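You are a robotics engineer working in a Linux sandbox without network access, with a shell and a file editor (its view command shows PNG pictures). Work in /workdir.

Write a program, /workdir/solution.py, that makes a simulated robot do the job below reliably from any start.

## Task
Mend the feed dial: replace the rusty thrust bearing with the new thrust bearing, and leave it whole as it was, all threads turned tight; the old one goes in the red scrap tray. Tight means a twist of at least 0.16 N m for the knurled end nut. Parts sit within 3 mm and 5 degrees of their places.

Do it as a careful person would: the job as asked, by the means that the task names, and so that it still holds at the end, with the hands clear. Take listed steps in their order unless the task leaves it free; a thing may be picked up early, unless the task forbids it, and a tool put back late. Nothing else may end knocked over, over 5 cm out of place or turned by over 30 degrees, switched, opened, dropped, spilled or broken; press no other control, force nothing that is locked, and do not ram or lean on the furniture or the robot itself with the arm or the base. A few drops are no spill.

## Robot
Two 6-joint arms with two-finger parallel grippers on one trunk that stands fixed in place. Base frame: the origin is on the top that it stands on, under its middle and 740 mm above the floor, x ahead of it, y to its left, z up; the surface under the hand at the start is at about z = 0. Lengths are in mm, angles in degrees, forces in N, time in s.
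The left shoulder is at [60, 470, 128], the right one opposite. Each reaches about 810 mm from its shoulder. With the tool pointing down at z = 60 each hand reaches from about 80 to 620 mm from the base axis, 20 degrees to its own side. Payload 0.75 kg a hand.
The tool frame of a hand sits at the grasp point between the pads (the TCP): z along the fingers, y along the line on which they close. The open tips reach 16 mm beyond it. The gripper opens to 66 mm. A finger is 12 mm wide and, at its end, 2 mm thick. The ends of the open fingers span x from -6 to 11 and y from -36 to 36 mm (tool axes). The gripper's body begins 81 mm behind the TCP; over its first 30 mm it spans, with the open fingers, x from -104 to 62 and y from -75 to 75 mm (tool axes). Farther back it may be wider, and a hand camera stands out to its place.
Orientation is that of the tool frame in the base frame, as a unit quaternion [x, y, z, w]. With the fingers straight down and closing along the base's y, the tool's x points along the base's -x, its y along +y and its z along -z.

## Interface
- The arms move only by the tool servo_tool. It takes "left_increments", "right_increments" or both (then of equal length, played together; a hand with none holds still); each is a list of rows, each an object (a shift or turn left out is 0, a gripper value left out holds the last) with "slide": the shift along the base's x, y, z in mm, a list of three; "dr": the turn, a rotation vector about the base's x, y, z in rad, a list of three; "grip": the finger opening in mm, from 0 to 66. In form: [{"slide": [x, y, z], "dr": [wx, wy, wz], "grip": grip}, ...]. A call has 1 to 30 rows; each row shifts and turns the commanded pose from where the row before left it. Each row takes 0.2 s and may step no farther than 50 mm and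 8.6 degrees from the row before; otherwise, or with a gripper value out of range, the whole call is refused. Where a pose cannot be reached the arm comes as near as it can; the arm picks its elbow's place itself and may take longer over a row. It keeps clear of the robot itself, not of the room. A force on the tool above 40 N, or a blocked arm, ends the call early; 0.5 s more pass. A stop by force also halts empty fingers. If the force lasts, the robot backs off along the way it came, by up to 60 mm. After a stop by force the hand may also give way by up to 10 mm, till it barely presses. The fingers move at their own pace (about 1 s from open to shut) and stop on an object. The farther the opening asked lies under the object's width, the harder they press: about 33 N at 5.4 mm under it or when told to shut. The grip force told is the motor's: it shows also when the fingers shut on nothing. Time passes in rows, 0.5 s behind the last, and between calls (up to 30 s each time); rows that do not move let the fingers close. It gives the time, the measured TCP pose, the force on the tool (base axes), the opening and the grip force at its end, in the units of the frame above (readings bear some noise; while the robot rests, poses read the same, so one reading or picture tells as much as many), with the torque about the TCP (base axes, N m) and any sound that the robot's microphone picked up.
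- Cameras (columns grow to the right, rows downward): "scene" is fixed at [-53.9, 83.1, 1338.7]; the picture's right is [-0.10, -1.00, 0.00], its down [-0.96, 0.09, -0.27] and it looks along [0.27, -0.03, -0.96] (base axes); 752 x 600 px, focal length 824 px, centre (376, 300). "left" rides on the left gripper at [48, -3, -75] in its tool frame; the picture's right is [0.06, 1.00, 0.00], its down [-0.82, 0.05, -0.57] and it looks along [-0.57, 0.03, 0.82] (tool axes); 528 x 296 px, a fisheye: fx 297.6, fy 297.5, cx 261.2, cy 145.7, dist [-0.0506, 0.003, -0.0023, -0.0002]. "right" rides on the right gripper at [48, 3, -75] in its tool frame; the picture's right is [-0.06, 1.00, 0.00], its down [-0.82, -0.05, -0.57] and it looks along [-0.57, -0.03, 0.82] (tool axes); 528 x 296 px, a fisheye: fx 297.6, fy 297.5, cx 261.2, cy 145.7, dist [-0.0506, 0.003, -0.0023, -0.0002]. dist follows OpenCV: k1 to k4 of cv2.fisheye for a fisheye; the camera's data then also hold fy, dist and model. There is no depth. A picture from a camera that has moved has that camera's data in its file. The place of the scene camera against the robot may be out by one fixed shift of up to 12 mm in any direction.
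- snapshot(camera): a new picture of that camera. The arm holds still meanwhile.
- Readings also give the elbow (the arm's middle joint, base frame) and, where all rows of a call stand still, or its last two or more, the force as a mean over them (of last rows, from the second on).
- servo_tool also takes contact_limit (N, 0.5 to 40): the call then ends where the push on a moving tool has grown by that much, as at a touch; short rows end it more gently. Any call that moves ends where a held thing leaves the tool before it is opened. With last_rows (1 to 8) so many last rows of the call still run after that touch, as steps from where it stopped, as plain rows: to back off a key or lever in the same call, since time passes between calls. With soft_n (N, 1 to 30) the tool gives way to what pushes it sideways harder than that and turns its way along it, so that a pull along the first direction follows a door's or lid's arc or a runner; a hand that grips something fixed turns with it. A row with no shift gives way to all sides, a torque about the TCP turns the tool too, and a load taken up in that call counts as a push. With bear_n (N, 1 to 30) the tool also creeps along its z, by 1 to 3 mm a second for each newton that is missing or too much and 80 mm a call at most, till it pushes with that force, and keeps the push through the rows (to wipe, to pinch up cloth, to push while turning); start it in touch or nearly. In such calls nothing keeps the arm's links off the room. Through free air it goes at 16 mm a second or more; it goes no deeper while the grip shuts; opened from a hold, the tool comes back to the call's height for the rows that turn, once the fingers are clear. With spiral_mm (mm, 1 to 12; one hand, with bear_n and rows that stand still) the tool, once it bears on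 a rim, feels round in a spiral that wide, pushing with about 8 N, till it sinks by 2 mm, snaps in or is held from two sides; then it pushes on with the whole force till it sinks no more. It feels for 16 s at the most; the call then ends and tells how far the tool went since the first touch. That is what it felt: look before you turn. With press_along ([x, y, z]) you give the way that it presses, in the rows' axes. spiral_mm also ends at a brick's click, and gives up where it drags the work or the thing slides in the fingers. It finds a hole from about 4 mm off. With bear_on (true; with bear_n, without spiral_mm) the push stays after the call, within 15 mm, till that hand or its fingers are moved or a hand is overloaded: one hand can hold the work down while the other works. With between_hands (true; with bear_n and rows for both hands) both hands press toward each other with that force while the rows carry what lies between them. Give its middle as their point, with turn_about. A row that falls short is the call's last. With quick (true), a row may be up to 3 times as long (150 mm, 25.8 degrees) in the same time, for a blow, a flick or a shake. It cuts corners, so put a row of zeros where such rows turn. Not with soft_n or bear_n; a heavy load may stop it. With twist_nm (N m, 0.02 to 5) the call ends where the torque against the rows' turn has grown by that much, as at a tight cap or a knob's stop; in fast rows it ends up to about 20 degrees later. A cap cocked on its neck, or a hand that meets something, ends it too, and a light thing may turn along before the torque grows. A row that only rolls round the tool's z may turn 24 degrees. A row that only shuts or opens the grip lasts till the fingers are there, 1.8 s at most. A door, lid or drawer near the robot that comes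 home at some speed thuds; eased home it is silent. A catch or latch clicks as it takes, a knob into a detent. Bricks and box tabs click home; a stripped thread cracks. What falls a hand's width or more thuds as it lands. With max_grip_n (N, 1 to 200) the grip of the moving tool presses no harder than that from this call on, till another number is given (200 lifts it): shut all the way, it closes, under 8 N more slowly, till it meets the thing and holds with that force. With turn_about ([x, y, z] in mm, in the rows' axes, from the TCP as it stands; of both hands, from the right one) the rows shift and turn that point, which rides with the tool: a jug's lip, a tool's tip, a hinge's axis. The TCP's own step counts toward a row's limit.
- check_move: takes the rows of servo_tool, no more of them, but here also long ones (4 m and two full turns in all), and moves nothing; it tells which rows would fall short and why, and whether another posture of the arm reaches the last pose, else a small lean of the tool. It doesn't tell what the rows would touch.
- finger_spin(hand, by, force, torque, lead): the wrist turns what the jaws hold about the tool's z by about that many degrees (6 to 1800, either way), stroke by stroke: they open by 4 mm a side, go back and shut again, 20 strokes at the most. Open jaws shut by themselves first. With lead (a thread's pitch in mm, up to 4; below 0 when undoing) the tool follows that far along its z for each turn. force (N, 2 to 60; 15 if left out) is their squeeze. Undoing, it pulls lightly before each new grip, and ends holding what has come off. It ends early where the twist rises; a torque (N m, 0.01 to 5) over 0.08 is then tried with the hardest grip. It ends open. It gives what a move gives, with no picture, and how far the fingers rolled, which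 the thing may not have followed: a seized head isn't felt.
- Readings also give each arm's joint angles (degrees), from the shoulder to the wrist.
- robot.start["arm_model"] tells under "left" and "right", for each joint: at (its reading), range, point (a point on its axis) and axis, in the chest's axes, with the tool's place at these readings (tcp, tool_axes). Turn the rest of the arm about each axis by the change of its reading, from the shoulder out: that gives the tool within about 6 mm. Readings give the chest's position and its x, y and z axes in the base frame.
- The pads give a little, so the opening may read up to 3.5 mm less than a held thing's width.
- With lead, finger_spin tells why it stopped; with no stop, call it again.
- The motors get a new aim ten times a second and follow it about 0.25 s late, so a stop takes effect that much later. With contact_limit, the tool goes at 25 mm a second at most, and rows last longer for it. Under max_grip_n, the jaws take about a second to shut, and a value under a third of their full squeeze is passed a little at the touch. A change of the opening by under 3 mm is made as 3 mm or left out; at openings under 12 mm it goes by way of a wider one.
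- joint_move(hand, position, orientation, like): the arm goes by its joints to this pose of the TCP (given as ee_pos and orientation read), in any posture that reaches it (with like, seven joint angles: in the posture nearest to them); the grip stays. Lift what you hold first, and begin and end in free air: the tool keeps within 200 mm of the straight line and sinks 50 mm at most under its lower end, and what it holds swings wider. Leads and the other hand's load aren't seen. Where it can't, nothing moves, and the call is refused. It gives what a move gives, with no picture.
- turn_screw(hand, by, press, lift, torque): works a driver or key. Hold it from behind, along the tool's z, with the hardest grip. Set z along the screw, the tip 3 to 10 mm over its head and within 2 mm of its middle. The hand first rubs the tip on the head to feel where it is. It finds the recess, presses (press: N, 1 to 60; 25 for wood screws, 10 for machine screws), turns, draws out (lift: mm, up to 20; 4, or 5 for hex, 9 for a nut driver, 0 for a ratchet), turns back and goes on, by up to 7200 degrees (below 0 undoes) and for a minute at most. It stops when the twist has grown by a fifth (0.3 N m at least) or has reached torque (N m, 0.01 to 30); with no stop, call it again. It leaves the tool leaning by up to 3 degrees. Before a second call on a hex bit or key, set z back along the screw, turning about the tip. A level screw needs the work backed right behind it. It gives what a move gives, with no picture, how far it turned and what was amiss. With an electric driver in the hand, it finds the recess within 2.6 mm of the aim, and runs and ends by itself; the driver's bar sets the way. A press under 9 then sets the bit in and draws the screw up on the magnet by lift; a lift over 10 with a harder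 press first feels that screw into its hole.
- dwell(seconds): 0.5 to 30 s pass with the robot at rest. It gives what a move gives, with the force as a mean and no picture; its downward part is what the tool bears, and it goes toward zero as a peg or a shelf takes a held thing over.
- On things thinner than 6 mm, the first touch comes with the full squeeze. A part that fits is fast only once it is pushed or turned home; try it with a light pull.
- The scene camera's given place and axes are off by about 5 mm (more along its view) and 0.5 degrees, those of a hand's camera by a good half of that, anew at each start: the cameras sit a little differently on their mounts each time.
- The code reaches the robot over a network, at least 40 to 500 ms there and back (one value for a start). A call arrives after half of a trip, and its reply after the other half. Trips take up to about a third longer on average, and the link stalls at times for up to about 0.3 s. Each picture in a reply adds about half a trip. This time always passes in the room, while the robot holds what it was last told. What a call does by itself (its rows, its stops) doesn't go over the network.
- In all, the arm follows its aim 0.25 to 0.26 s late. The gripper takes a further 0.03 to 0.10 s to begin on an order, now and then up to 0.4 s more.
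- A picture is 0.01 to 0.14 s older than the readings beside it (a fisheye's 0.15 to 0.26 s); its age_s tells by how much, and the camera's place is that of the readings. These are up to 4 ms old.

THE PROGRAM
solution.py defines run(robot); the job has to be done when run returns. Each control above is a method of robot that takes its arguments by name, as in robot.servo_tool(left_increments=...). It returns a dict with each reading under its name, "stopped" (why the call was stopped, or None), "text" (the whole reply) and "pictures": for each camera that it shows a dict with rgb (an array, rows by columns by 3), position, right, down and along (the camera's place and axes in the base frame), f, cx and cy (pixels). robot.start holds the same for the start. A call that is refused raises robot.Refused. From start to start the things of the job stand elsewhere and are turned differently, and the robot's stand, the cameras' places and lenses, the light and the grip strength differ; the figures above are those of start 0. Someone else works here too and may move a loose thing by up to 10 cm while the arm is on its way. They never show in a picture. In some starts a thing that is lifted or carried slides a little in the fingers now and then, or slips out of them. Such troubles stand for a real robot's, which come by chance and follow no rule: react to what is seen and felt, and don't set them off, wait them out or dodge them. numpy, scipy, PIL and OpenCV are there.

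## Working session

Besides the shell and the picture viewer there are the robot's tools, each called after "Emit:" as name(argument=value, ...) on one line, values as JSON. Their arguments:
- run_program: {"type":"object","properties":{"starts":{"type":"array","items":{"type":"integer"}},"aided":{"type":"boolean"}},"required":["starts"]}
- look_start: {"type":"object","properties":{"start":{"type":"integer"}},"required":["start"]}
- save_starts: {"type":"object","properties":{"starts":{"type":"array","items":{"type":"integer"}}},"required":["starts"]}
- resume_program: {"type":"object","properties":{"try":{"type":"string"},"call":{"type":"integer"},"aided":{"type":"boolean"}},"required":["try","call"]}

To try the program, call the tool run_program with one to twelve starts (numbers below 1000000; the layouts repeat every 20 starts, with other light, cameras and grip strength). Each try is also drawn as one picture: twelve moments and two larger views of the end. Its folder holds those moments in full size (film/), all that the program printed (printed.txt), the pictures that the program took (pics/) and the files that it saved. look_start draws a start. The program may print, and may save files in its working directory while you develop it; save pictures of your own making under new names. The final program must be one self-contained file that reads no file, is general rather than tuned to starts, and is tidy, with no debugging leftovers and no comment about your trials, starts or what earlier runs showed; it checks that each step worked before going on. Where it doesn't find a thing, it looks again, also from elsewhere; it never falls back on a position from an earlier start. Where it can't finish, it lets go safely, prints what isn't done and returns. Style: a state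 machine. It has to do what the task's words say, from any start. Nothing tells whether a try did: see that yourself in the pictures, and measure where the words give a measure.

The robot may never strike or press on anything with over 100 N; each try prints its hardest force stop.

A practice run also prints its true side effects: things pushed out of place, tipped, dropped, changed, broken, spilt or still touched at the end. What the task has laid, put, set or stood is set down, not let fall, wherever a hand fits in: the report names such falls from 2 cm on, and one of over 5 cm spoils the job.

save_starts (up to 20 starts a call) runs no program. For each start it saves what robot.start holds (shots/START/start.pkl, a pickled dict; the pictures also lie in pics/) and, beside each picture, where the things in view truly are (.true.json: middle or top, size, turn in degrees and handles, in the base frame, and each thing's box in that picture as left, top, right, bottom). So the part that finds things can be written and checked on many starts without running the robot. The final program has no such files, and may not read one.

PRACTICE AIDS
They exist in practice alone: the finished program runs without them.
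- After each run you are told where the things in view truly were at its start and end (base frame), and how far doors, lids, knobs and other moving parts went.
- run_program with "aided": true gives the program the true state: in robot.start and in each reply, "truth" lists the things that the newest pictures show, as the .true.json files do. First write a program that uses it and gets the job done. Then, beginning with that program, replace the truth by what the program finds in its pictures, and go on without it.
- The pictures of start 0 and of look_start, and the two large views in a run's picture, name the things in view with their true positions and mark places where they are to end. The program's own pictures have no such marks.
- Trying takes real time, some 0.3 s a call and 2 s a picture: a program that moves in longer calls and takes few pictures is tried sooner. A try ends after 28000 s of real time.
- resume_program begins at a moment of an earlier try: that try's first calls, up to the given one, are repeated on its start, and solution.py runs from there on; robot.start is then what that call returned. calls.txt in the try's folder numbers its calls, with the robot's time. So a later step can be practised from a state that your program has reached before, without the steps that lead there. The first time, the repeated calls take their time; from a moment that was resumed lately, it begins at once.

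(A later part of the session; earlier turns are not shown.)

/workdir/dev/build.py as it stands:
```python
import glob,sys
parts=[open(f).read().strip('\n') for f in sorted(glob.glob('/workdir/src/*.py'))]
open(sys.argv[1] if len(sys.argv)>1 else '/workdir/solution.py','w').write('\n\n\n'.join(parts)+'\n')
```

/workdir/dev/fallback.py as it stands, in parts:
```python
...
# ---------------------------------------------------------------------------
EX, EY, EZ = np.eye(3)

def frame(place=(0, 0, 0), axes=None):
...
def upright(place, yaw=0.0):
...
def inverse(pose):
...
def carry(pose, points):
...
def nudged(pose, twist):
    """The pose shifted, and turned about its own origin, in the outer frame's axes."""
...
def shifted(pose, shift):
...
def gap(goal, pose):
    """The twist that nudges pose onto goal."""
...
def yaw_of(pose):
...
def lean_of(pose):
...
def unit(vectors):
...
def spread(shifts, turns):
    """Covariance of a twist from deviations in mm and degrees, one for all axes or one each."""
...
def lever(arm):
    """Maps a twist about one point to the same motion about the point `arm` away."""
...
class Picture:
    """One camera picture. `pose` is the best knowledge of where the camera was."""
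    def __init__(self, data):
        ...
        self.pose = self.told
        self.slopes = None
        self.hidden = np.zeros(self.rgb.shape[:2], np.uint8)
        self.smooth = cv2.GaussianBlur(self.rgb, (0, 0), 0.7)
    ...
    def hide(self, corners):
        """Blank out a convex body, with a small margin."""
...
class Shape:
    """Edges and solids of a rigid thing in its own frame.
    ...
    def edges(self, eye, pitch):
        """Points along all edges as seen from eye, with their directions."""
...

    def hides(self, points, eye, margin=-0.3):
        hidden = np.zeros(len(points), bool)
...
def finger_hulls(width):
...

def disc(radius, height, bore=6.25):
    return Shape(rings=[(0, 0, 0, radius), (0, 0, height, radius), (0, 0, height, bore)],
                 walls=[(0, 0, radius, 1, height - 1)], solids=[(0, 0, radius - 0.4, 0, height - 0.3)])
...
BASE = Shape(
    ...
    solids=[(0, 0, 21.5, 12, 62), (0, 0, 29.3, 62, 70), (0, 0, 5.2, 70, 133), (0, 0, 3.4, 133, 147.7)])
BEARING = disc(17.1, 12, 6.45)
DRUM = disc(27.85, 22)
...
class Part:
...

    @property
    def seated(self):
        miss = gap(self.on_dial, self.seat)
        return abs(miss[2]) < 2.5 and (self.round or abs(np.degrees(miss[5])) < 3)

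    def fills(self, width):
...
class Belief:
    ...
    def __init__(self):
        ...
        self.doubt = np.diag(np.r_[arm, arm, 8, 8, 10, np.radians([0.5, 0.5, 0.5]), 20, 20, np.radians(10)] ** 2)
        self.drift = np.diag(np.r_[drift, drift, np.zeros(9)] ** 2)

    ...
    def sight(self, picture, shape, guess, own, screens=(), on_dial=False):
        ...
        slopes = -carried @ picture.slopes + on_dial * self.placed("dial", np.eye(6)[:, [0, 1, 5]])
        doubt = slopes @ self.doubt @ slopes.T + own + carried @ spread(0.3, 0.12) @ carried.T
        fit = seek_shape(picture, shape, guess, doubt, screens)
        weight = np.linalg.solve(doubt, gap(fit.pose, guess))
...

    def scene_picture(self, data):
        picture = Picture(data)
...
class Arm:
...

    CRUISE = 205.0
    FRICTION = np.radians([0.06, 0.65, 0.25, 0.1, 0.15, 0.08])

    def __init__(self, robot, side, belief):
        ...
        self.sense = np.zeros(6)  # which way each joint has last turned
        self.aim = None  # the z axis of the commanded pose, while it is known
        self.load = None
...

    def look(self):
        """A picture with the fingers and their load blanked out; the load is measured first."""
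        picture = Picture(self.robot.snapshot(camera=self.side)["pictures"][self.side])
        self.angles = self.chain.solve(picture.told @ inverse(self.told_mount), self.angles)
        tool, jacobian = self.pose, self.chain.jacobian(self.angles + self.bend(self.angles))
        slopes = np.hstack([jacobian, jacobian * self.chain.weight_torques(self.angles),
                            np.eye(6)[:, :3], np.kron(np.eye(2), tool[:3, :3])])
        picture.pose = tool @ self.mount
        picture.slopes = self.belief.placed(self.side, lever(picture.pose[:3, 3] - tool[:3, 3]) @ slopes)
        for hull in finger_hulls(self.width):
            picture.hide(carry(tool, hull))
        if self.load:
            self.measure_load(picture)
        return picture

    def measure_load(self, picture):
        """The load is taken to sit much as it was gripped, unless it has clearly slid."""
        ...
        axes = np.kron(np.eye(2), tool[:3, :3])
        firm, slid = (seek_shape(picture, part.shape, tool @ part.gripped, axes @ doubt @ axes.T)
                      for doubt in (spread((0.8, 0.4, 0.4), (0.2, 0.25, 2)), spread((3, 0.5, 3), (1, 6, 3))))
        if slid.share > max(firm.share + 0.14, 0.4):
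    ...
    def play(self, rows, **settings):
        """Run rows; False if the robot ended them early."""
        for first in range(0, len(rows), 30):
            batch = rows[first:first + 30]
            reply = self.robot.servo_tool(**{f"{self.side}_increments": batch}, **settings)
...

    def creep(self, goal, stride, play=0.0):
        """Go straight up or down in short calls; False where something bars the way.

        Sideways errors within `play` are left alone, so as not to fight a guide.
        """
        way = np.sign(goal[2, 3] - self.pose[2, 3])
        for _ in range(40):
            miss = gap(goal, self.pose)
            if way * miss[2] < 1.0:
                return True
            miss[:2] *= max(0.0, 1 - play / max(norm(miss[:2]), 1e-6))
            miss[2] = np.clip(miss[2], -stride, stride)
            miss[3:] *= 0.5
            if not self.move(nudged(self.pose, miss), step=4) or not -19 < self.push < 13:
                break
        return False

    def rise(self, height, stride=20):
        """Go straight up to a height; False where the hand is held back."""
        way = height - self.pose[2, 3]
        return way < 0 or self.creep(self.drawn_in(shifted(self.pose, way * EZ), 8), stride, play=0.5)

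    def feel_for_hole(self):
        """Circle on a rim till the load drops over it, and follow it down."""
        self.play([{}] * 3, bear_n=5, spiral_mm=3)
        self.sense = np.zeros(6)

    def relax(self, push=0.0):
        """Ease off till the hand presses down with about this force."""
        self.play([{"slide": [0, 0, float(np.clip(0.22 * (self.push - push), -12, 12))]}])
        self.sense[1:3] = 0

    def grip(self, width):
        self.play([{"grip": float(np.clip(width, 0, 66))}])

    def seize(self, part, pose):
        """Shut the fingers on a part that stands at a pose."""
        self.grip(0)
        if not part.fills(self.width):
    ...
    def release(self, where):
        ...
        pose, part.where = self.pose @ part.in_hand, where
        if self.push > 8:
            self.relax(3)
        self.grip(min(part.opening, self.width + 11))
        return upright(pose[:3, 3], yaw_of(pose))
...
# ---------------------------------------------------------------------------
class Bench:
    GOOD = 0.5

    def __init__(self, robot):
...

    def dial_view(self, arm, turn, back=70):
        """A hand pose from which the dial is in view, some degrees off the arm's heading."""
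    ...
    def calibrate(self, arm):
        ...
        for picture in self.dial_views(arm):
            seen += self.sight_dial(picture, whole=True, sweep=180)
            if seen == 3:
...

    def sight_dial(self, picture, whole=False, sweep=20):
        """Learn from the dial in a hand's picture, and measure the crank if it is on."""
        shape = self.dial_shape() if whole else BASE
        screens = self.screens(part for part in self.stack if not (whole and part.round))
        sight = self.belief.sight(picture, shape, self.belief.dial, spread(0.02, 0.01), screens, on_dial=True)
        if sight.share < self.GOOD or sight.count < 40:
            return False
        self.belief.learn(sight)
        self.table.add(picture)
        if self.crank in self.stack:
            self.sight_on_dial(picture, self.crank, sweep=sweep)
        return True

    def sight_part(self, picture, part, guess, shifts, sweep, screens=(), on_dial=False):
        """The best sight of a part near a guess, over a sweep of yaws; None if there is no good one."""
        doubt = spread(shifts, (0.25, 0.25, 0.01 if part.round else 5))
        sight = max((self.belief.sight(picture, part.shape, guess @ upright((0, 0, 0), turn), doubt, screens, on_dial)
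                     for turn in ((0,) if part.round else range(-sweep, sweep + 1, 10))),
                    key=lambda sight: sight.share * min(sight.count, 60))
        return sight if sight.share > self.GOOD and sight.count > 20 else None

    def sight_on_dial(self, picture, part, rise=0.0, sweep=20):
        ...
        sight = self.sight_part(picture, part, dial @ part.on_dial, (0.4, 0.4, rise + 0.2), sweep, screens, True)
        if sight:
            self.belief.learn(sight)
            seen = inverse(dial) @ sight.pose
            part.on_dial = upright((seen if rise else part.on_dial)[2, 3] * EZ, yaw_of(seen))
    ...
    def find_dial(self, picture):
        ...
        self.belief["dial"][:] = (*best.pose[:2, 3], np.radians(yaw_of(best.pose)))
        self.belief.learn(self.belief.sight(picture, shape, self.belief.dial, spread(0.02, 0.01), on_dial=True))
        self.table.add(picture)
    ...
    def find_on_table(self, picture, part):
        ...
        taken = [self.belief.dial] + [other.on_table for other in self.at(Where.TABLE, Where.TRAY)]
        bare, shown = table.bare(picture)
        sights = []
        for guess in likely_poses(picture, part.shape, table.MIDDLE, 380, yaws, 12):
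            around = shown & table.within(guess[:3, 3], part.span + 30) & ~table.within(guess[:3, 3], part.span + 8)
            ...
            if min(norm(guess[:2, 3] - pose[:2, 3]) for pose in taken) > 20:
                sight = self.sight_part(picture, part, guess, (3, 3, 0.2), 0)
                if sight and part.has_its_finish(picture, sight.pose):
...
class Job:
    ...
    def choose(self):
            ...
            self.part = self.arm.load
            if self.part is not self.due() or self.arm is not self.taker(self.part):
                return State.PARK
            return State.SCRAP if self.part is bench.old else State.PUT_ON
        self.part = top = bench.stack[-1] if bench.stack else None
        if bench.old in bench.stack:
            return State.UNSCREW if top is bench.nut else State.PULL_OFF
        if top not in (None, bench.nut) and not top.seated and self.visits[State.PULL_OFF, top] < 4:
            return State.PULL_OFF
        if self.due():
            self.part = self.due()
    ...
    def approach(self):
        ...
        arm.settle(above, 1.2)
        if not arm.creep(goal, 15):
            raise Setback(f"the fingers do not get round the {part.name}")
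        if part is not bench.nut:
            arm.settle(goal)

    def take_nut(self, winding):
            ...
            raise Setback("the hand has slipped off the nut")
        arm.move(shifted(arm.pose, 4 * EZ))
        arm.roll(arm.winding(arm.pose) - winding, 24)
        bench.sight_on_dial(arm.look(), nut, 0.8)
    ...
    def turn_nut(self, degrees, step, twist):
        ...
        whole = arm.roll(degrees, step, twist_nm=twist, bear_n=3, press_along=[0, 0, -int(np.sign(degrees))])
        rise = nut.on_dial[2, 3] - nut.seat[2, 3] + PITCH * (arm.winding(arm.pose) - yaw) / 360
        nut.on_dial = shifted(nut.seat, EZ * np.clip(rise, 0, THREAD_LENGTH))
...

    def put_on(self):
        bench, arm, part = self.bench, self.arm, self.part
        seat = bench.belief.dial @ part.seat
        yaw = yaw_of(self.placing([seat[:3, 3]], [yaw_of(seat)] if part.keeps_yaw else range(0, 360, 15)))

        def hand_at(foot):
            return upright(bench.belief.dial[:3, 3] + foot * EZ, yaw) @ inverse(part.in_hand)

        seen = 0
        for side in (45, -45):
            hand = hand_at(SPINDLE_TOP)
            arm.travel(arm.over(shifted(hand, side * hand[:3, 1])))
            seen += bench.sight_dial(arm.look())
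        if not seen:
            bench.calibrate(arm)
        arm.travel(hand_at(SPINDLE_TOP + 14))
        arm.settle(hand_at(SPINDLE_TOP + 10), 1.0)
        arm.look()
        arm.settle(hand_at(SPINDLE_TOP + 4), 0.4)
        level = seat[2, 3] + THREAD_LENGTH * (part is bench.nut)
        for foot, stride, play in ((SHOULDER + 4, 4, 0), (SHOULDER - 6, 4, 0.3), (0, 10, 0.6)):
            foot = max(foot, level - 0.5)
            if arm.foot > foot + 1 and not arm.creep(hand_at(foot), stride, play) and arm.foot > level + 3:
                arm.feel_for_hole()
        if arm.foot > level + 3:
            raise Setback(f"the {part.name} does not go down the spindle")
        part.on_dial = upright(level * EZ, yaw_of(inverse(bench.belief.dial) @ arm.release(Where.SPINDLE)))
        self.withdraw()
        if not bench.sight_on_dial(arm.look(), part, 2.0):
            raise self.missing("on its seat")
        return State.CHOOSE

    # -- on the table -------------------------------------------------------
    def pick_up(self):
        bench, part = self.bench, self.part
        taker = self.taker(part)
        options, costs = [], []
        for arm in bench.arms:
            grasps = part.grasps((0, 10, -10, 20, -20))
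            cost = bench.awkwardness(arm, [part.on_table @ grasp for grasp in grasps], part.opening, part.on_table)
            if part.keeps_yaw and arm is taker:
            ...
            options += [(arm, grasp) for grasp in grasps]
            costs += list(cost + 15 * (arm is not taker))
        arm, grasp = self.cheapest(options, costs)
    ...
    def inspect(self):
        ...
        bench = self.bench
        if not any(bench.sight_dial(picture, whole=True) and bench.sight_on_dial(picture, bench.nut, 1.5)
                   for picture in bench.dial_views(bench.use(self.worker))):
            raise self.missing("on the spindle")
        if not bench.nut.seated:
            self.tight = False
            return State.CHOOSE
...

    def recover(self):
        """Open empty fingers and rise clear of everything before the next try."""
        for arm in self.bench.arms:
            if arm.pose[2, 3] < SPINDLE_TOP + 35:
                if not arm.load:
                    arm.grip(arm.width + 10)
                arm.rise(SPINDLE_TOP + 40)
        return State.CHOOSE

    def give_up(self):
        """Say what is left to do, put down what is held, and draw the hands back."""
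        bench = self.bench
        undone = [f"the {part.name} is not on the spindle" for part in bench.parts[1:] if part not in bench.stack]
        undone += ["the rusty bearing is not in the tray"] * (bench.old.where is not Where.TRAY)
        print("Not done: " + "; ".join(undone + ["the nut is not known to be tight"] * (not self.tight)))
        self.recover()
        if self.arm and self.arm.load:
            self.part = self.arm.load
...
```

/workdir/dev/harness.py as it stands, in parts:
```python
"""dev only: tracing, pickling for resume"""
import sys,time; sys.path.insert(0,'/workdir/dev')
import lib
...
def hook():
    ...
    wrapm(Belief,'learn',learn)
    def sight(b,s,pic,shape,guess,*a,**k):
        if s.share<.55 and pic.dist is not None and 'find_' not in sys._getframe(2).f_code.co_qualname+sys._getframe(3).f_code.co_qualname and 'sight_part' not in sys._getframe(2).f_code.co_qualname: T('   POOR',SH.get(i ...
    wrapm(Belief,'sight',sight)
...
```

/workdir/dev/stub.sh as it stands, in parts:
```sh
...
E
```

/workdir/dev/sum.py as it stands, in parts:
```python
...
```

View /workdir/pics/a.png

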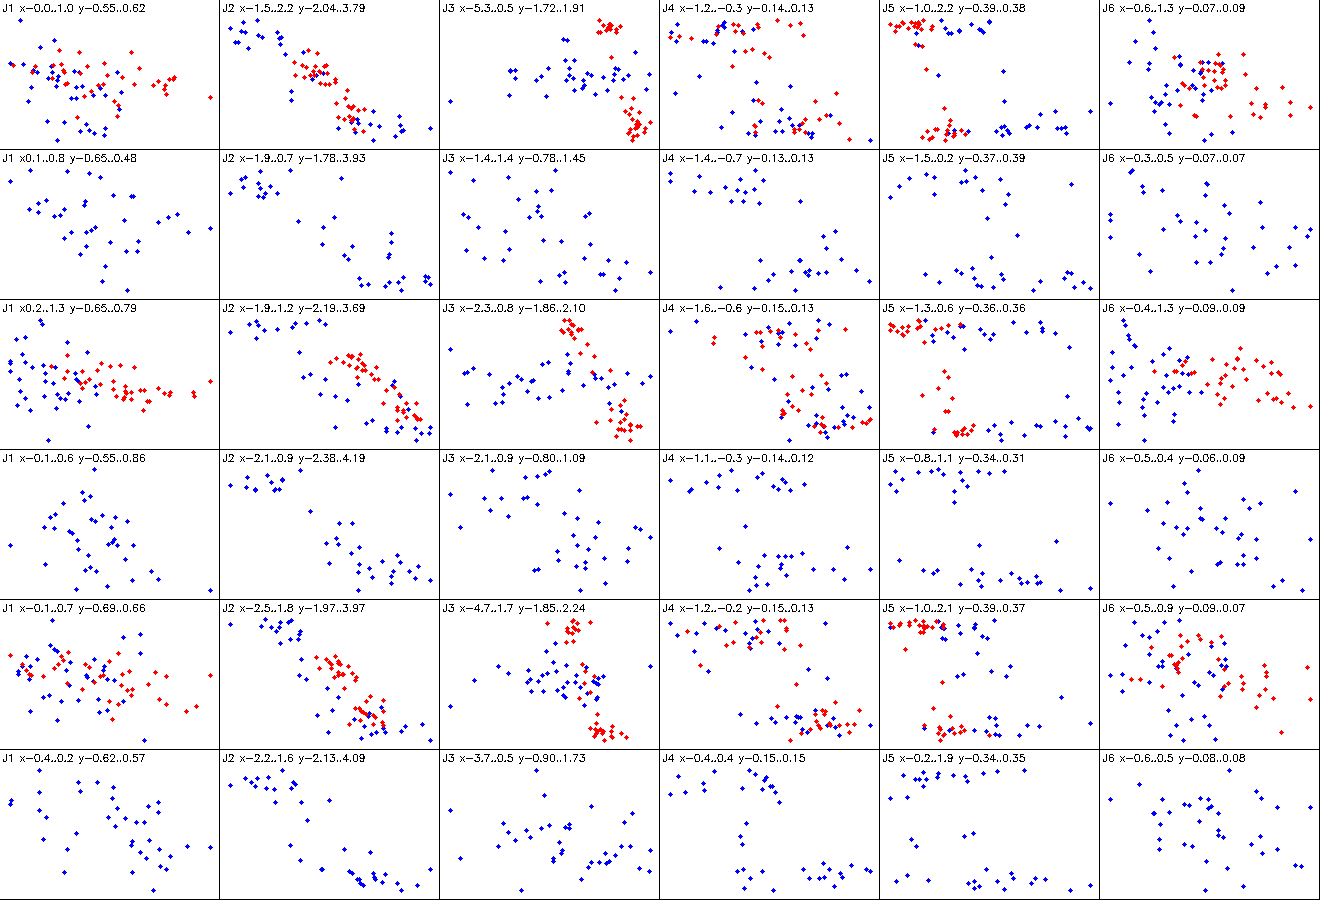

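```bash
cd /workdir && rm -rf dev/src_v2 && cp -r src dev/src_v2 && cat > dev/ed.py <<'E'
def rep(name,*pairs):
    import glob
    f=glob.glob(f'/workdir/src/{name}*')[0]; s=open(f).read()
    for a,b in zip(pairs[::2],pairs[1::2]):
        assert s.count(a)==1,(name,s.count(a),a)
        s=s.replace(a,b)
    open(f,'w').write(s)
def fn(name,head,new):
    """replace the def that starts with head (incl. indentation)"""
    import glob,re
    f=glob.glob(f'/workdir/src/{name}*')[0]; L=open(f).read().split('\n')
    i=[k for k,l in enumerate(L) if l.strip().startswith('def '+head+'(')]; assert len(i)==1,(head,i); i=i[0]
    ind=len(L[i])-len(L[i].lstrip()); j=i+1
    while j<len(L) and (not L[j].strip() or len(L[j])-len(L[j].lstrip())>ind): j+=1
    while not L[j-1].strip(): j-=1
    L[i:j]=new.strip('\n').split('\n') if new.strip() else []
    if not new.strip() and i<len(L) and not L[i].strip(): del L[i]
    open(f,'w').write('\n'.join(L))
E
python - <<'E'
import sys; sys.path.insert(0,'/workdir/dev')
from ed import *
rep('10','EX, EY, EZ = np.eye(3)','EY, EZ = np.eye(3)[1:]')
rep('20','''    def hides(self, points, eye, margin=-0.3):''','''    @property
    def extent(self):
        return norm(self.edges(EZ * 1e4, 10)[0][:, :2], axis=1).max()

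    def hides(self, points, eye, margin=-0.3):''')
rep('30','''def disc(radius, height, bore=6.25):
    return Shape(rings=[(0, 0, 0, radius), (0, 0, height, radius), (0, 0, height, bore)],''','''def disc(radius, height, bevel=0.0):
    return Shape(rings=[(0, 0, 0, radius), (0, 0, height, radius - bevel), (0, 0, height, 6.25)],''',
'BEARING = disc(17.1, 12, 6.45)','BEARING = disc(17.0, 12, 0.3)')
rep('40','abs(np.degrees(miss[5])) < 3)','abs(np.degrees(miss[5])) < 3.5)')
rep('55','''        self.drift = np.diag(''','''        self.first_doubt = self.doubt.copy()
        self.drift = np.diag(''',
'''        doubt = slopes @ self.doubt @ slopes.T + own + carried @ spread(0.3, 0.12) @ carried.T
''','''        depth = np.r_[guess[:3, 3] - picture.pose[:3, 3], 0, 0, 0] * 0.3 / shape.extent  # from blurred edges
        noise = carried @ spread(0.3, 0.12) @ carried.T + np.outer(depth, depth)
        doubt = slopes @ self.doubt @ slopes.T + own + noise
''',
'''    def scene_picture(self, data):''','''    def loosen(self, side):
        """Be less sure of an arm."""
        span = self.SPANS[side]
        self.doubt = self.doubt.copy()
        self.doubt[span, span] += 0.08 * self.first_doubt[span, span]

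    def scene_picture(self, data):''')
fn('60','look','''
    def look(self):
        """A picture with the fingers and their load blanked out; the load is measured first."""
        picture = Picture(self.robot.snapshot(camera=self.side)["pictures"][self.side])
        self.angles = self.chain.solve(picture.told @ inverse(self.told_mount), self.angles)
        tool, jacobian = self.pose, self.chain.jacobian(self.angles + self.bend(self.angles))
        picture.side, picture.pose, picture.slopes = self.side, tool @ self.mount, self.belief.placed(self.side, 0)
        for hull in finger_hulls(self.width):
            picture.hide(carry(tool, hull))
        if self.load:
            self.measure_load(picture)
        slopes = np.hstack([jacobian, jacobian * self.chain.weight_torques(self.angles),
                            np.eye(6)[:, :3], np.kron(np.eye(2), tool[:3, :3])])
        picture.slopes = self.belief.placed(self.side, lever(picture.pose[:3, 3] - tool[:3, 3]) @ slopes)
        return picture
''')
rep('20','        self.slopes = None\n','        self.side = self.slopes = None\n')
rep('60','''(seek_shape(picture, part.shape, tool @ part.gripped, axes @ doubt @ axes.T)
                      for doubt in (spread((0.8, 0.4, 0.4), (0.2, 0.25, 2)), spread((3, 0.5, 3), (1, 6, 3))))''',
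'''(self.belief.sight(picture, part.shape, tool @ part.gripped, axes @ doubt @ axes.T)
                      for doubt in (spread((1.2, 0.7, 0.6), (0.2, 0.25, 2)), spread((4, 0.7, 4), (1, 7, 3))))''',
'''        self.aim = None  #''','''        self.strain = np.zeros(3)  # how far the command has gone beyond a hand that is held back
        self.aim = None  #''',
'''        """Run rows; False if the robot ended them early."""
''','''        """Run rows; False if the robot ended them early."""
        self.strain = np.zeros(3)
''','''        if self.push > 8:
            self.relax(3)
''','')
fn('60','creep','''
    def creep(self, goal, stride, play=0.0):
        """Go straight up or down in short calls; False where something bars the way.

        Sideways errors are left alone within `play` and while the hand stalls, so as not to fight a guide.
        """
        way, strain, stalled = np.sign(goal[2, 3] - self.pose[2, 3]), np.zeros(3), False
        for _ in range(40):
            before, step = self.pose, gap(goal, self.pose)
            if way * step[2] < 1.0:
                return True
            step[:2] *= max(0.0, 1 - play / max(norm(step[:2]), 1e-6))
            step[2] = np.clip(step[2], -stride, stride)
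            step[3:] *= 0.5
            if stalled:
                step = np.r_[3 * way * EZ, 0, 0, 0]
            if not self.move(nudged(before, step), step=4):
                break
            short = gap(nudged(before, step), self.pose)[:3]
            stalled = short[2] / step[2] > 0.75
            self.strain = strain = (strain + short) * (short[2] / step[2] > 0.25)
            if way * strain[2] > (12 if way < 0 else 20) or not -19 < self.push < 13:
                break
        return False
''')
fn('60','feel_for_hole','''
    def feel_for_hole(self):
        """Circle on a rim till the load drops over it; False if it does not."""
        height = self.pose[2, 3]
        self.play([{"slide": (-self.strain).tolist()}])
        self.play([{}] * 3, bear_n=5, spiral_mm=3)
        self.sense, self.strain = np.zeros(6), -BEARING_DOWN * EZ
        return self.pose[2, 3] < height - 1.5
'''.replace('BEARING_DOWN','self.PRELOAD'))
fn('60','relax','')
fn('60','grip','''
    def grip(self, width):
        """Set the fingers, with the strain taken back first so that the hand stays where it is."""
        ease = [{"slide": (-self.strain).tolist()}] * bool(norm(self.strain) > 1)
        self.play(ease + [{"grip": float(np.clip(width, 0, 66))}])
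''')
rep('60','''    CRUISE = 205.0
''','''    CRUISE = 205.0
    PRELOAD = 8.0  # about the strain that bearing down leaves
''')
fn('75','sight_dial','''
    def sight_dial(self, picture, whole=False, sweep=20):
        """Learn from the dial in a hand's picture, and measure the crank if it is on."""
        belief, shape = self.belief, self.dial_shape() if whole else BASE
        screens = self.screens(part for part in self.stack if not (whole and part.round))
        sight, doubt = belief.sight(picture, shape, belief.dial, FIXED, screens, on_dial=True), belief.doubt
        if sight.share < 0.7:
            belief.loosen(picture.side)
            wide = belief.sight(picture, shape, belief.dial, FIXED, screens, on_dial=True)
            if wide.share > max(sight.share + 0.08, 0.6) and wide.count >= 80:
                sight = wide
            else:
                belief.doubt = doubt
        if sight.share < self.GOOD or sight.count < 40:
            return False
        belief.learn(sight)
        self.table.add(picture)
        if self.crank in self.stack:
            self.sight_on_dial(picture, self.crank, sweep=sweep)
        return True
''')
rep('75','''class Bench:
    GOOD = 0.5
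''','''FIXED = spread(0.02, 0.01)


class Bench:
    GOOD = 0.5
''','self.belief.dial, spread(0.02, 0.01), on_dial=True','self.belief.dial, FIXED, on_dial=True',
'''    def sight_part(self, picture, part, guess, shifts, sweep, screens=(), on_dial=False):''','''    def sight_part(self, picture, part, guess, shifts, sweep, screens=(), on_dial=False, tilt=0.25):''',
'spread(shifts, (0.25, 0.25, 0.01','spread(shifts, (tilt, tilt, 0.01',
'''        if sight:
            self.belief.learn(sight)
            seen = inverse(dial)''','''        if not sight and rise and part.on_dial[2, 3] > part.seat[2, 3] + 3:  # it may hang askew
            sight = self.sight_part(picture, part, dial @ part.on_dial, (2, 2, 3), sweep, screens, True, tilt=8)
        if sight:
            self.belief.learn(sight)
            seen = inverse(dial)''',
'''        bare, shown = table.bare(picture)
        sights = []''','''        bare, shown = table.bare(picture)
        screens = [(BASE + Shape(solids=[(0, 0, 22, FLANGE, 170)]), self.belief.dial)] + self.screens(self.stack)
        sights = []''','(3, 3, 0.2), 0)','(3, 3, 0.2), 0, screens)')
rep('80','''            if self.part is not self.due() or self.arm is not self.taker(self.part):
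                return State.PARK
            return State.SCRAP if self.part is bench.old else State.PUT_ON
        self.part = top = bench.stack[-1] if bench.stack else None
        if bench.old in bench.stack:
            return State.UNSCREW if top is bench.nut else State.PULL_OFF
        if top not in (None, bench.nut) and not top.seated and self.visits[State.PULL_OFF, top] < 4:
            return State.PULL_OFF
''','''            if self.part is not self.due() or self.arm is not self.taker(self.part):
                return State.PARK
            if self.part is bench.old:
                return State.SCRAP
            return State.PUT_ON if lean_of(self.part.in_hand) < 5 else State.PARK
        self.part = bench.stack[-1] if bench.stack else None
        if self.amiss():
            return State.UNSCREW if self.part is bench.nut else State.PULL_OFF
''')
fn('80','due','''
    def amiss(self):
        """Whether the stack holds the rusty bearing, or a part that is worth putting on anew."""
        bench = self.bench
        return any(part is bench.old or not part.seated and self.visits[State.PULL_OFF, part] < 4
                   for part in bench.stack if part is not bench.nut)

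    def due(self):
        """The part that is next to go to its final place, unless more has to come off first."""
        bench = self.bench
        if self.amiss():
            return None
        if bench.old.where is not Where.TRAY:
            return bench.old
        return next((part for part in bench.parts[1:] if part not in bench.stack), None)
''')
rep('80','''        arm.move(shifted(arm.pose, 4 * EZ))
''','''        arm.rise((bench.pose_of(nut) @ nut.grasp(0))[2, 3] + 9)
''','''        rise = nut.on_dial[2, 3] - nut.seat''','''        arm.strain = -arm.PRELOAD * EZ * (whole and degrees > 0)
        rise = nut.on_dial[2, 3] - nut.seat''')
fn('80','put_on','''
    def put_on(self):
        """Thread the load on the spindle, and let it go on its seat."""
        bench, arm, part = self.bench, self.bench.use(self.arm), self.part
        seat = bench.belief.dial @ part.seat
        yaws = [yaw_of(seat)] if part.keeps_yaw else range(0, 360, 15)
        yaw = yaw_of(self.placing([(*seat[:2, 3], SPINDLE_TOP + 4)], yaws))

        def hand_at(foot):
            return upright(bench.belief.dial[:3, 3] + foot * EZ, yaw) @ inverse(part.in_hand)

        seen = 0
        for side in (50, -50):
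            hand = hand_at(SPINDLE_TOP)
            arm.travel(arm.over(shifted(hand, side * hand[:3, 1])))
            seen += bench.sight_dial(arm.look())
        if not seen:
            bench.calibrate(arm)
        if lean_of(part.in_hand) > 5:
            return State.CHOOSE
        arm.travel(hand_at(SPINDLE_TOP + 14))
        arm.settle(hand_at(SPINDLE_TOP + 10), 1.0)
        bench.sight_dial(arm.look())
        arm.settle(hand_at(SPINDLE_TOP + 5), 0.4)
        level = seat[2, 3] + THREAD_LENGTH * (part is bench.nut)
        for foot, stride, play in ((SHOULDER + 4, 4, 0), (SHOULDER - 6, 4, 0.3), (0, 10, 0.6)):
            foot = max(foot, level - 0.5)
            while arm.foot > foot + 1 and not arm.creep(hand_at(foot), stride, play) and arm.foot > level + 3:
                if not arm.feel_for_hole():
                    bench.distrust(arm)
                    raise Setback(f"the {part.name} does not go down the spindle")
            if norm((arm.pose @ part.in_hand)[:2, 3] - bench.belief.dial[:2, 3]) > 6:
                bench.distrust(arm)
                raise Setback(f"the {part.name} has missed the spindle")
            if arm.foot < level + 3:
                break
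        part.on_dial = upright(level * EZ, yaw_of(inverse(bench.belief.dial) @ arm.release(Where.LOST)))
        self.withdraw()
        if not bench.sight_on_dial(arm.look(), part, 2.0):
            raise self.missing("on its seat")
        part.where = Where.SPINDLE
        return State.CHOOSE
''')
rep('75','''    def dial_view(self, arm, turn, back=70):''','''    def distrust(self, arm):
        """Have an arm's errors measured anew before its next use."""
        self.belief.loosen(arm.side)
        arm.calibrated = False

    def dial_view(self, arm, turn, back=70):''')
rep('80','''            costs += list(cost + 15 * (arm is not taker))''','''            costs += list(cost + [15 * (arm is not taker) + 8 * (lean_of(grasp) > 5) for grasp in grasps])''',
'''            if not arm.creep(goal, 15):
                raise Setback(f"the fingers do not get round the {part.name}")
            arm.settle(goal, 1.0)
        arm.seize''','''            if arm.creep(goal, 15):
                arm.settle(goal, 1.0)
            elif arm.pose[2, 3] < goal[2, 3] + 4:  # the tips are on the table
                arm.rise(arm.pose[2, 3] + 2.5)
                break
            else:
                raise Setback(f"the fingers do not get round the {part.name}")
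        arm.seize''',
'''bench.sight_dial(picture, whole=True) and bench.sight_on_dial(picture, bench.nut, 1.5)
''','''bench.sight_dial(picture, whole=True, sweep=180) and bench.sight_on_dial(picture, bench.nut, 1.5)
''','''        if not bench.nut.seated:
            self.tight = False''','''        if self.amiss() or not bench.nut.seated:
            self.tight = False''')
fn('80','recover','''
    def recover(self):
        """Open empty fingers and rise clear of everything before the next try."""
        for arm in self.bench.arms:
            for attempt in range(4):
                if arm.pose[2, 3] > SPINDLE_TOP + 35:
                    break
                if arm.load and attempt == 2:
                    arm.release(Where.LOST)
                if not arm.load:
                    arm.grip(arm.width + 10)
                if not arm.rise(SPINDLE_TOP + 40, 12):
                    off = (arm.pose[:3, 3] - self.bench.belief.dial[:3, 3]) * (1, 1, 0)
                    free = -off if norm(off) < 30 else 15 * unit(off)
                    arm.move(shifted(arm.pose, free - arm.strain - 2 * EZ), step=5)
        return State.CHOOSE
''')
E
python dev/build.py dev/fallback.py && python dev/names.py dev/fallback.py; cat > dev/t35.py <<'E'
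import sys; sys.path.insert(0,'/workdir/dev')
from harness import *
run='018_start29'
def fix(job):
    b=job.bench; b.belief.first_doubt=Belief().doubt; b.new.shape=b.old.shape=BEARING; return b
b=fix(job:=load(run,264))
d=data(run,268); a=relook(job,d); a.width=50; p=a.look()
s=b.sight_part(p,b.new,b.new.on_table,(6,6,.2),0); print(s.share,s.pose[:3,3],D(s.doubt@s.weight))
b=fix(job:=load(run,461))
for c in (465,468,477):
    d=data(run,c); a=relook(job,d); a.width=32.8; p=a.look()
    print(c,b.sight_dial(p),'rel',(inverse(b.belief.dial)@a.pose@a.load.in_hand)[:3,3],a.load.in_hand[:3,3])
b=fix(job:=load(run,1013))
for c in (1013,1016,1019,1022):
    d=data(run,c); a=relook(job,d); a.width=37; p=a.look(); b.nut.on_dial=frame(142.5*EZ)
    print(c,b.sight_dial(p),b.sight_on_dial(p,b.nut,2.0),b.nut.on_dial[2,3])
E
python dev/t35.py
```

```text
undefined set()
unused {'choose', 'scrap', 'search', 'inspect', 'pull_off', 'score', 'on_level', 'pick_up', 'put_on', 'tighten', 'survey', 'give_up', 'unscrew'}
unknown attrs {'T'}
long [] 1665 lines
0.8442314267158508 [291.82 -85.41  -0.03] [-2.26 -3.03 -5.54 -0.02  0.05 -0.01]
465 True rel [-54.84 -15.74 191.29] [-0.27 -0.08 19.23]
468 True rel [  3.8  -57.72 190.67] [-0.23 -0.2  19.23]
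477 True rel [ -7.47  -8.72 154.52] [-0.19 -0.13 19.28]
1013 True True 145.34816100655806
1016 True True 143.50406841015712
1019 True True 146.9028472846486
1022 False True 145.40715120711957
```

```bash
cd /workdir && dev/stub.sh && sed -i "s/for t in R.truth:\n//" dev/harness.py && python - <<'E'
s=open('/workdir/dev/harness.py').read()
s=s.replace("""    def sight(b,s,pic,shape,guess,*a,**k):
        if s.share<.55""","""    wrapm(Belief,'loosen',lambda b,r,side:T('   loosen',side,sys._getframe(2).f_code.co_name))
    def sight(b,s,pic,shape,guess,*a,**k):
        if s.share<.55 and sys._getframe(2).f_code.co_name!='<genexpr>'""")
open('/workdir/dev/harness.py','w').write(s)
E
cat solution.py
```

```text
import sys; sys.path.insert(0,'/workdir/dev')
import harness
def run(robot):
    harness.go(robot)
```

Emit:
run_program(starts=[29,115], aided=true)

```text
start 29: the program ran to its end; ended at 869 s after 671 calls; force stops 1, the hardest at 40 N; side effects: none; picture: runs/020_start29/film.png
truly, at the start (base frame, mm): new thrust bearing middle [299.0, -82.0, 6.0], turned 66.0 degrees; graduated drum middle [370.0, -30.0, 93.0], turned -90.0 degrees; black lock ring middle [370.0, -30.0, 110.0], turned -90.0 degrees; ball crank middle [370.0, -36.0, 143.0], turned -90.0 degrees; knurled end nut middle [370.0, -30.0, 144.0], turned -90.0 degrees; red scrap tray top [149.0, 41.0, 4.0], turned -122.0 degrees; red scrap tray middle [149.0, 41.0, 13.0], turned 58.0 degrees; feed dial leaflet middle [582.0, -8.0, 133.0], turned -78.0 degrees; blue twist drill middle [300.0, 391.0, 30.0], turned -90.0 degrees
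truly, at the end (base frame, mm): new thrust bearing middle [370.0, -30.0, 76.0], turned -10.0 degrees; graduated drum middle [370.0, -30.0, 93.0], turned -90.0 degrees; black lock ring middle [370.0, -30.0, 110.0], turned -129.0 degrees; ball crank middle [370.0, -36.0, 143.0], turned -90.0 degrees; knurled end nut middle [370.0, -30.0, 144.0], turned -64.0 degrees; rusty thrust bearing middle [150.0, 40.0, 10.0], turned -15.0 degrees; red scrap tray top [149.0, 41.0, 4.0], turned -122.0 degrees; red bar stop middle [309.0, 447.0, 30.0], turned -90.0 degrees; blue twist drill middle [300.0, 391.0, 30.0], turned -90.0 degrees; green countersink middle [309.0, 503.0, 30.0], turned -90.0 degrees; yellow center drill middle [310.0, 559.0, 30.0], turned -90.0 degrees; tooling board middle [355.0, 475.0, 15.0], turned -90.0 degrees; bronze reducing sleeve middle [438.0, 447.0, 30.0], turned -90.0 degrees; bronze reducing sleeve middle [438.0, 391.0, 30.0], turned -90.0 degrees; bronze reducing sleeve middle [438.0, 503.0, 30.0], turned -90.0 degrees; bronze reducing sleeve middle [438.0, 559.0, 30.0], turned -90.0 degrees
UNSCREW: the end nut sticks on the spindle
UNSCREW: the end nut sticks on the spindle
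PICK_UP: the lock ring is not seen where it was
The feed dial has its new bearing, the nut is tight, and the old bearing is in the tray.
calls 671 clock 869.4 cpu 48

start 115: the program ran to its end; ended at 980 s after 603 calls; force stops 0; side effects: none; picture: runs/020_start115/film.png
truly, at the start (base frame, mm): new thrust bearing middle [269.0, 108.0, 6.0], turned 29.0 degrees; graduated drum middle [320.0, 20.0, 93.0], turned -90.0 degrees; black lock ring middle [320.0, 20.0, 110.0], turned -90.0 degrees; ball crank middle [320.0, 14.0, 143.0], turned -90.0 degrees; knurled end nut middle [320.0, 20.0, 144.0], turned -90.0 degrees; rusty thrust bearing middle [320.0, 20.0, 76.0], turned -90.0 degrees; red scrap tray top [395.0, 181.0, 4.0], turned 69.0 degrees; red scrap tray middle [395.0, 181.0, 13.0], turned -111.0 degrees; blue twist drill middle [250.0, 441.0, 30.0], turned -90.0 degrees; bronze reducing sleeve middle [388.0, 441.0, 30.0], turned -90.0 degrees; red bar stop middle [259.0, 497.0, 30.0], turned -90.0 degrees; bronze reducing sleeve middle [388.0, 497.0, 30.0], turned -90.0 degrees; feed dial leaflet middle [585.0, -29.0, 133.0], turned -89.0 degrees
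truly, at the end (base frame, mm): graduated drum middle [320.0, 20.0, 93.0], turned -90.0 degrees; black lock ring middle [320.0, 20.0, 110.0], turned -85.0 degrees; ball crank middle [320.0, 14.0, 143.0], turned -90.0 degrees; knurled end nut middle [320.0, 20.0, 144.0], turned -16.0 degrees; rusty thrust bearing middle [393.0, 181.0, 10.0], turned -45.0 degrees; red scrap tray top [395.0, 181.0, 4.0], turned 69.0 degrees; bronze reducing sleeve middle [388.0, 441.0, 30.0], turned -90.0 degrees; tooling board middle [305.0, 525.0, 15.0], turned -90.0 degrees; red scrap tray middle [395.0, 181.0, 13.0], turned -111.0 degrees
The feed dial has its new bearing, the nut is tight, and the old bearing is in the tray.
calls 603 clock 980.3 cpu 44
```

```bash
cd /workdir; python dev/sum.py 020 x; grep -n "lock ring" runs/020_start29/trace.txt | grep -v "load\|POOR" | sed 's/  */ /g' | cut -c1-140
```

```text
## 020_start115 poor 0 #0:SURV.Non #14:SEAR.Non #17:UNSC.end #121:PARK.end #131:PULL.cra #148:PARK.cra #160:PULL.loc #177:PARK.loc #188:PULL.dru #214:PARK.dru #226:PULL.rus #256:SCRA.rus #266:PICK.new #279:PUT_.new #314:PICK.dru #327:PUT_.dru #367:PICK.loc #381:PUT_.loc #415:PICK.cra #427:PUT_.cra #459:PICK.end #471:PUT_.end #492:TIGH.end #598:INSP.end
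   tw ['0.31', '0.26']
## 020_start29 poor 12 #0:SURV.Non #14:SEAR.Non #17:UNSC.end #81:RECO.end #84:UNSC.end #136:RECO.end #139:UNSC.end #162:PARK.end #172:PULL.cra #196:PARK.cra #206:PULL.loc #221:PARK.loc #231:PULL.dru #251:PARK.dru #262:PULL.rus #285:SCRA.rus #295:PICK.new #307:PUT_.new #343:PICK.dru #356:PUT_.dru #393:PICK.loc #400:RECO.loc #414:SEAR.loc #426:PICK.loc #439:PUT_.loc #472:PICK.cra #486:PUT_.cra #514:PICK.end #530:PUT_.end #556:TIGH.end #666:INSP.end
   #81 !!!! Setback('the end nut sticks on the spindle')
   #106    note stopped in row 10 (right hand): the force on the tool passed its limit at 40 N (the readings are from after the stop); the commanded pose is now the measured
   #136 !!!! Setback('the end nut sticks on the spindle')
   #400 !!!! Setback('the lock ring is not seen where it was')
   #466    note stopped in row 3 (right hand): it sank and bears again, or is held from two sides; the commanded pose is now the measured one ['the right tool went since the
   tw ['0.33', '0.11']
256:#206 ==== PULL_OFF lock ring t 278.4
263:#210 on dial lock ring True z 104.0 yaw -0.0 ([370.0, -30.0, 110.0], -90.0, 0)
275:#221 ==== PARK lock ring t 297.9
286:#231 on table lock ring True [ 372.37 -172.19 0. ] -39.8 ([380.0, -170.0, 6.0], -129.0, 0)
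483:#393 ==== PICK_UP lock ring t 499.1
488:#397 on table lock ring True [ 370.72 -173.76 0. ] -39.8 ([380.0, -171.0, 6.0], -129.0, 0)
492:#400 on table lock ring False [ 370.72 -173.76 0. ] -39.8 ([374.0, -245.0, 6.0], -129.0, 0)
493:#400 !!!! Setback('the lock ring is not seen where it was')
494:#400 ==== RECOVER lock ring t 507.9
509:#414 ==== SEARCH lock ring t 525.5
515:#417 on dial lock ring False z 104.0 yaw 0.0 ([374.0, -245.0, 6.0], -129.0, 0)
518:#417 on dial lock ring False z 133.0 yaw 0.0 ([374.0, -245.0, 6.0], -129.0, 0)
523:#420 on dial lock ring False z 104.0 yaw 0.0 ([374.0, -245.0, 6.0], -129.0, 0)
526:#420 on dial lock ring False z 133.0 yaw 0.0 ([374.0, -245.0, 6.0], -129.0, 0)
532:#423 on dial lock ring False z 104.0 yaw 0.0 ([374.0, -245.0, 6.0], -129.0, 0)
535:#423 on dial lock ring False z 133.0 yaw 0.0 ([374.0, -245.0, 6.0], -129.0, 0)
538:#426 find lock ring TABLE [ 367.89 -247.41 0. ] ([374.0, -245.0, 6.0], -129.0, 0)
539:#426 ==== PICK_UP lock ring t 542.9
544:#430 on table lock ring True [ 366.16 -249.86 0. ] -0.0 ([374.0, -245.0, 6.0], -129.0, 0)
549:#434 on table lock ring True [ 366.54 -248.69 0. ] -0.0 ([374.0, -245.0, 6.0], -129.0, 0)
553:#437 on table lock ring True [ 366.82 -248.75 0. ] -0.0 ([374.0, -245.0, 6.0], -129.0, 0)
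556:#439 ==== PUT_ON lock ring t 558.6
597:#472 on dial lock ring True z 104.0 yaw -0.6 ([370.0, -30.0, 110.0], -129.0, 0)
```

```bash
cd /workdir && W=150 dev/tr.sh 020_start29 58 108 "learn share\|settle\|grip take"; echo; W=150 dev/tr.sh 020_start29 648 666 "learn share"
```

```text
#59 r creep 2 [0.3 0.4 2.2] -> [363.9 -34.4 168.7] yaw -155 lean 1.7 F [-8.0, -12.3, -5.1] tw -0.02 w 36.4 
#60 r roll take_nut 13 [0 0 0] rz -299 -> [363.9 -33.5 172.5] yaw -94 lean 0.8 F [-11.0, -15.3, -6.8] tw -0.06 w 36.4 
#61 on dial end nut True z 136.6 yaw 0.0 ([370.0, -30.0, 146.0], 158.0, 0)
#64 r roll turn_nut 3 [0 0 0] rz 30 -> [364.8 -33.1 156.5] yaw -65 lean 0.5 F [-11.5, -16.9, -7.5] tw 0.03 w 26.4 {'twist_nm': 1.0, 'bear_n': 3, 'pres
#65 r roll turn_nut 10 [0 0 0] rz 135 -> [364.6 -31.7 157.4] yaw 70 lean 0.8 F [-5.7, -8.8, -14.5] tw 0.08 w 26.4 {'twist_nm': 1.0, 'bear_n': 3, 'pres
#66 r roll turn_nut 10 [0 0 0] rz 135 -> [364.1 -32.7 158.2] yaw -155 lean 2.0 F [-13.1, -19.7, -15.7] tw 0.03 w 26.4 {'twist_nm': 1.0, 'bear_n': 3, '
#68 r creep 3 [0.2 0.3 5.] -> [365. -31.9 175.3] yaw -155 lean 1.2 F [-10.9, -14.9, -7.8] tw -0.03 w 36.4 
#69 r roll take_nut 13 [0 0 0] rz -300 -> [365.6 -32.5 176.7] yaw -95 lean 0.9 F [-2.5, -4.5, -0.4] tw 0.02 w 36.4 
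#70 on dial end nut True z 137.2 yaw -0.0 ([370.0, -30.0, 147.0], 99.0, 0)
#76 r roll turn_nut 3 [0 0 0] rz 30 -> [364.7 -33. 159.9] yaw -66 lean 0.3 F [-0.3, -0.3, -7.2] tw 0.05 w 26.4 {'twist_nm': 1.0, 'bear_n': 3, 'press_a
#77 r roll turn_nut 10 [0 0 0] rz 134 -> [364.2 -33.3 164.2] yaw 70 lean 1.0 F [-1.4, -2.2, -16.7] tw 0.06 w 26.4 {'twist_nm': 1.0, 'bear_n': 3, 'pres
#78 r roll turn_nut 10 [0 0 0] rz 134 -> [365.6 -32.5 164.9] yaw -155 lean 1.2 F [-10.0, -15.2, -21.2] tw 0.04 w 26.4 {'twist_nm': 0.22, 'bear_n': 3, 
#79 r grip seize 1 [0 0 0] -> [365.6 -32.5 164.9] yaw -155 lean 1.2 F [-5.8, -10.4, -18.4] tw 0.08 w 26.4 
#80 r creep 3 [0.2 0.4 7.1] -> [365.7 -32.2 165.5] yaw -155 lean 1.6 F [-14.2, -21.5, -28.4] tw 0.08 w 26.4 
#81 r grip release 2 [0.1 0.3 -11.4] -> [365.3 -30.3 163.] yaw -155 lean 1.1 F [14.5, 22.0, 6.3] tw 0.02 w 37.2 
#81 !!!! Setback('the end nut sticks on the spindle')
#81 ==== RECOVER end nut t 123.2
#82 r grip recover 1 [0 0 0] -> [365.1 -30.5 162.9] yaw -155 lean 1.1 F [16.4, 21.9, 5.2] tw -0.00 w 47.2 
#83 r creep 3 [-0.2 -0.2 11.9] -> [364.5 -31.4 180.2] yaw -155 lean 1.1 F [-5.1, -7.3, -6.7] tw 0.04 w 47.2 
#84 r creep 2 [0.1 0.3 7.6] -> [364.2 -32. 196.3] yaw -155 lean 1.7 F [-12.2, -16.8, -7.1] tw 0.04 w 47.2 
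#84 ==== UNSCREW end nut t 126.5
#85 r grip approach 1 [0 0 0] -> [364.6 -31.5 197.1] yaw -155 lean 1.3 F [-11.7, -17.4, -8.0] tw -0.00 w 43.2 
#86 r travel 21 [-34.4 -62.5 23.2] rz -145 -> [329.4 -91.1 210.3] yaw 60 lean 2.0 F [10.4, 15.2, 3.7] tw -0.03 w 43.2 
#87 r travel 1 [-0. -1.4 0.2] -> [327.9 -93.8 210.3] yaw 60 lean 0.2 F [9.6, 15.5, 5.6] tw 0.02 w 43.2 
#88 loosen right sight_dial
#88 on dial crank True z 116.0 yaw 0.1 ([370.0, -36.0, 143.0], -90.0, 0)
#88 on dial end nut True z 138.1 yaw -0.0 ([370.0, -30.0, 148.0], 39.0, 0)
#89 r travel 3 [27.5 49.5 -17.6] -> [356.4 -45.4 203.3] yaw 60 lean 0.3 F [-11.1, -15.0, -8.5] tw -0.00 w 43.2 
#90 r travel 2 [8.2 14.3 -17.9] -> [365.4 -32.3 186.4] yaw 60 lean 0.3 F [-11.5, -17.8, -7.6] tw -0.03 w 43.2 
#91 r grip approach 1 [0 0 0] -> [365.4 -31.9 186.5] yaw 60 lean 0.2 F [-12.4, -17.9, -8.1] tw -0.02 w 37.2 
#92 r creep 4 [-1. 0.1 -5.1] -> [366.3 -30.9 169.4] yaw 60 lean 0.6 F [15.3, 22.1, 5.5] tw -0.01 w 37.2 
#93 r creep 3 [-1.2 -0. -8.2] -> [365.2 -31.8 159.7] yaw 60 lean 0.1 F [14.5, 21.8, 4.6] tw 0.03 w 37.2 
#95 r creep 3 [0.5 0.7 0.6] -> [364. -31.2 172.7] yaw 60 lean 0.2 F [-9.0, -13.3, -5.3] tw 0.01 w 37.2 
#96 r roll take_nut 7 [0 0 0] rz -155 -> [363.9 -29.9 173.3] yaw -94 lean 2.2 F [-11.8, -18.0, -6.8] tw -0.02 w 37.2 
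#97 on dial end nut True z 138.2 yaw -0.0 ([370.0, -30.0, 148.0], 39.0, 0)
#105 r roll turn_nut 3 [0 0 0] rz 30 -> [365.6 -34.1 162.4] yaw -66 lean 0.7 F [0.3, -1.0, -14.0] tw 0.11 w 26.4 {'twist_nm': 0.22, 'bear_n': 3, 'pres
#106 note stopped in row 10 (right hand): the force on the tool passed its limit at 40 N (the readings are from after the stop); the commanded pose is
#106 r roll turn_nut 10 [0 0 0] rz 134 -> [366.2 -29.8 163.] yaw 46 lean 2.2 F [-10.5, -15.1, -3.6] tw -0.09 w 26.4 {'twist_nm': 0.22, 'bear_n': 3, 'p
#108 r creep 2 [0.3 0.4 2.7] -> [366.8 -29.9 169.] yaw 46 lean 2.4 F [-10.6, -17.4, -6.1] tw -0.04 w 36.4 

#648 on dial end nut True z 134.9 yaw -0.0 ([370.0, -30.0, 144.0], 9.0, 0)
#649 r settle 2 [0.6 1.8 -26.] -> [364.5 -32.6 158.3] yaw -155 lean 0.2 F [-1.9, -3.0, 2.0] tw 0.01 w 36.8 
#650 r grip take_nut 1 [0 0 0] -> [364.3 -32.3 156.2] yaw -155 lean 0.2 F [-10.1, -16.5, 0.3] tw -0.08 w 26.4 
#651 note stopped in row 9 (right hand): the torque grew by the amount asked; the commanded pose is now the measured one ['stopped in row 9 (right han
#651 r roll turn_nut 30 [0 0 0] rz -299 -> [364.4 -32.1 155.3] yaw 131 lean 2.2 F [10.4, 15.9, 10.1] tw 0.33 w 26.4 {'twist_nm': 0.22, 'bear_n': 3, 'p
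#652 r grip take_nut 1 [0 0 0] -> [364. -32.6 155.3] yaw 133 lean 2.0 F [-8.4, -13.2, -6.0] tw 0.02 w 36.4 
#653 r creep 3 [0.2 0.3 6.8] -> [364.4 -32.5 164.9] yaw 133 lean 2.2 F [-9.7, -15.5, -5.8] tw -0.02 w 36.4 
#654 r creep 1 [-0. -0. 2.1] -> [364.3 -32.5 168.] yaw 133 lean 1.7 F [-10.8, -16.7, -5.2] tw 0.01 w 36.4 
#655 r roll take_nut 4 [0 0 0] rz 72 -> [363.8 -30.9 167.9] yaw -155 lean 1.7 F [0.3, 0.4, 1.9] tw 0.02 w 36.4 
#656 on dial end nut True z 134.6 yaw -0.0 ([370.0, -30.0, 144.0], -64.0, 0)
#657 r settle 2 [-0.2 -1.3 -3.6] -> [365.7 -33.6 154.5] yaw -155 lean 0.8 F [12.9, 17.8, 5.4] tw 0.01 w 36.4 
#658 r settle 2 [-1.3 0.9 2.6] -> [365.1 -32.1 154.4] yaw -155 lean 0.2 F [14.0, 20.4, 5.0] tw 0.01 w 36.4 
#659 r settle 2 [-0.8 -0.3 2.6] -> [364.2 -31.7 155.4] yaw -155 lean 0.1 F [9.6, 13.6, -0.5] tw -0.01 w 36.4 
#660 r settle 2 [-0.1 -0.6 1.8] -> [363. -32.1 158.9] yaw -155 lean 0.2 F [14.6, 21.0, 4.7] tw -0.02 w 36.4 
#661 r settle 2 [1.8 -0.9 -1.] -> [362.5 -32.7 159.1] yaw -155 lean 0.2 F [-1.2, -3.1, -6.2] tw -0.01 w 36.4 
#662 r settle 2 [1.5 0.6 -13.5] -> [364.4 -32.8 157.1] yaw -155 lean 0.2 F [-10.9, -15.0, -4.9] tw 0.03 w 36.4 
#663 r grip take_nut 1 [0 0 0] -> [364.4 -32.4 157.1] yaw -155 lean 0.2 F [-2.2, -3.7, 1.9] tw -0.00 w 27.2 
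#664 note stopped in row 6 (right hand): the torque grew by the amount asked; the commanded pose is now the measured one ['stopped in row 6 (right han
#664 r roll turn_nut 20 [0 0 0] rz -60 -> [365.5 -32.2 156.5] yaw -169 lean 0.6 F [10.0, 15.9, 9.4] tw 0.11 w 26.4 {'twist_nm': 0.22, 'bear_n': 3, 'pr
#665 r grip withdraw 1 [0 0 0] -> [365.6 -31.9 155.] yaw -168 lean 0.7 F [5.0, 7.1, 2.9] tw 0.04 w 36.4 
#666 r creep 5 [0.1 0.2 15.1] -> [365.1 -31.5 175.5] yaw -168 lean 0.7 F [-13.1, -16.4, -6.6] tw 0.07 w 36.4 
#666 ==== INSPECT end nut t 857.2
```

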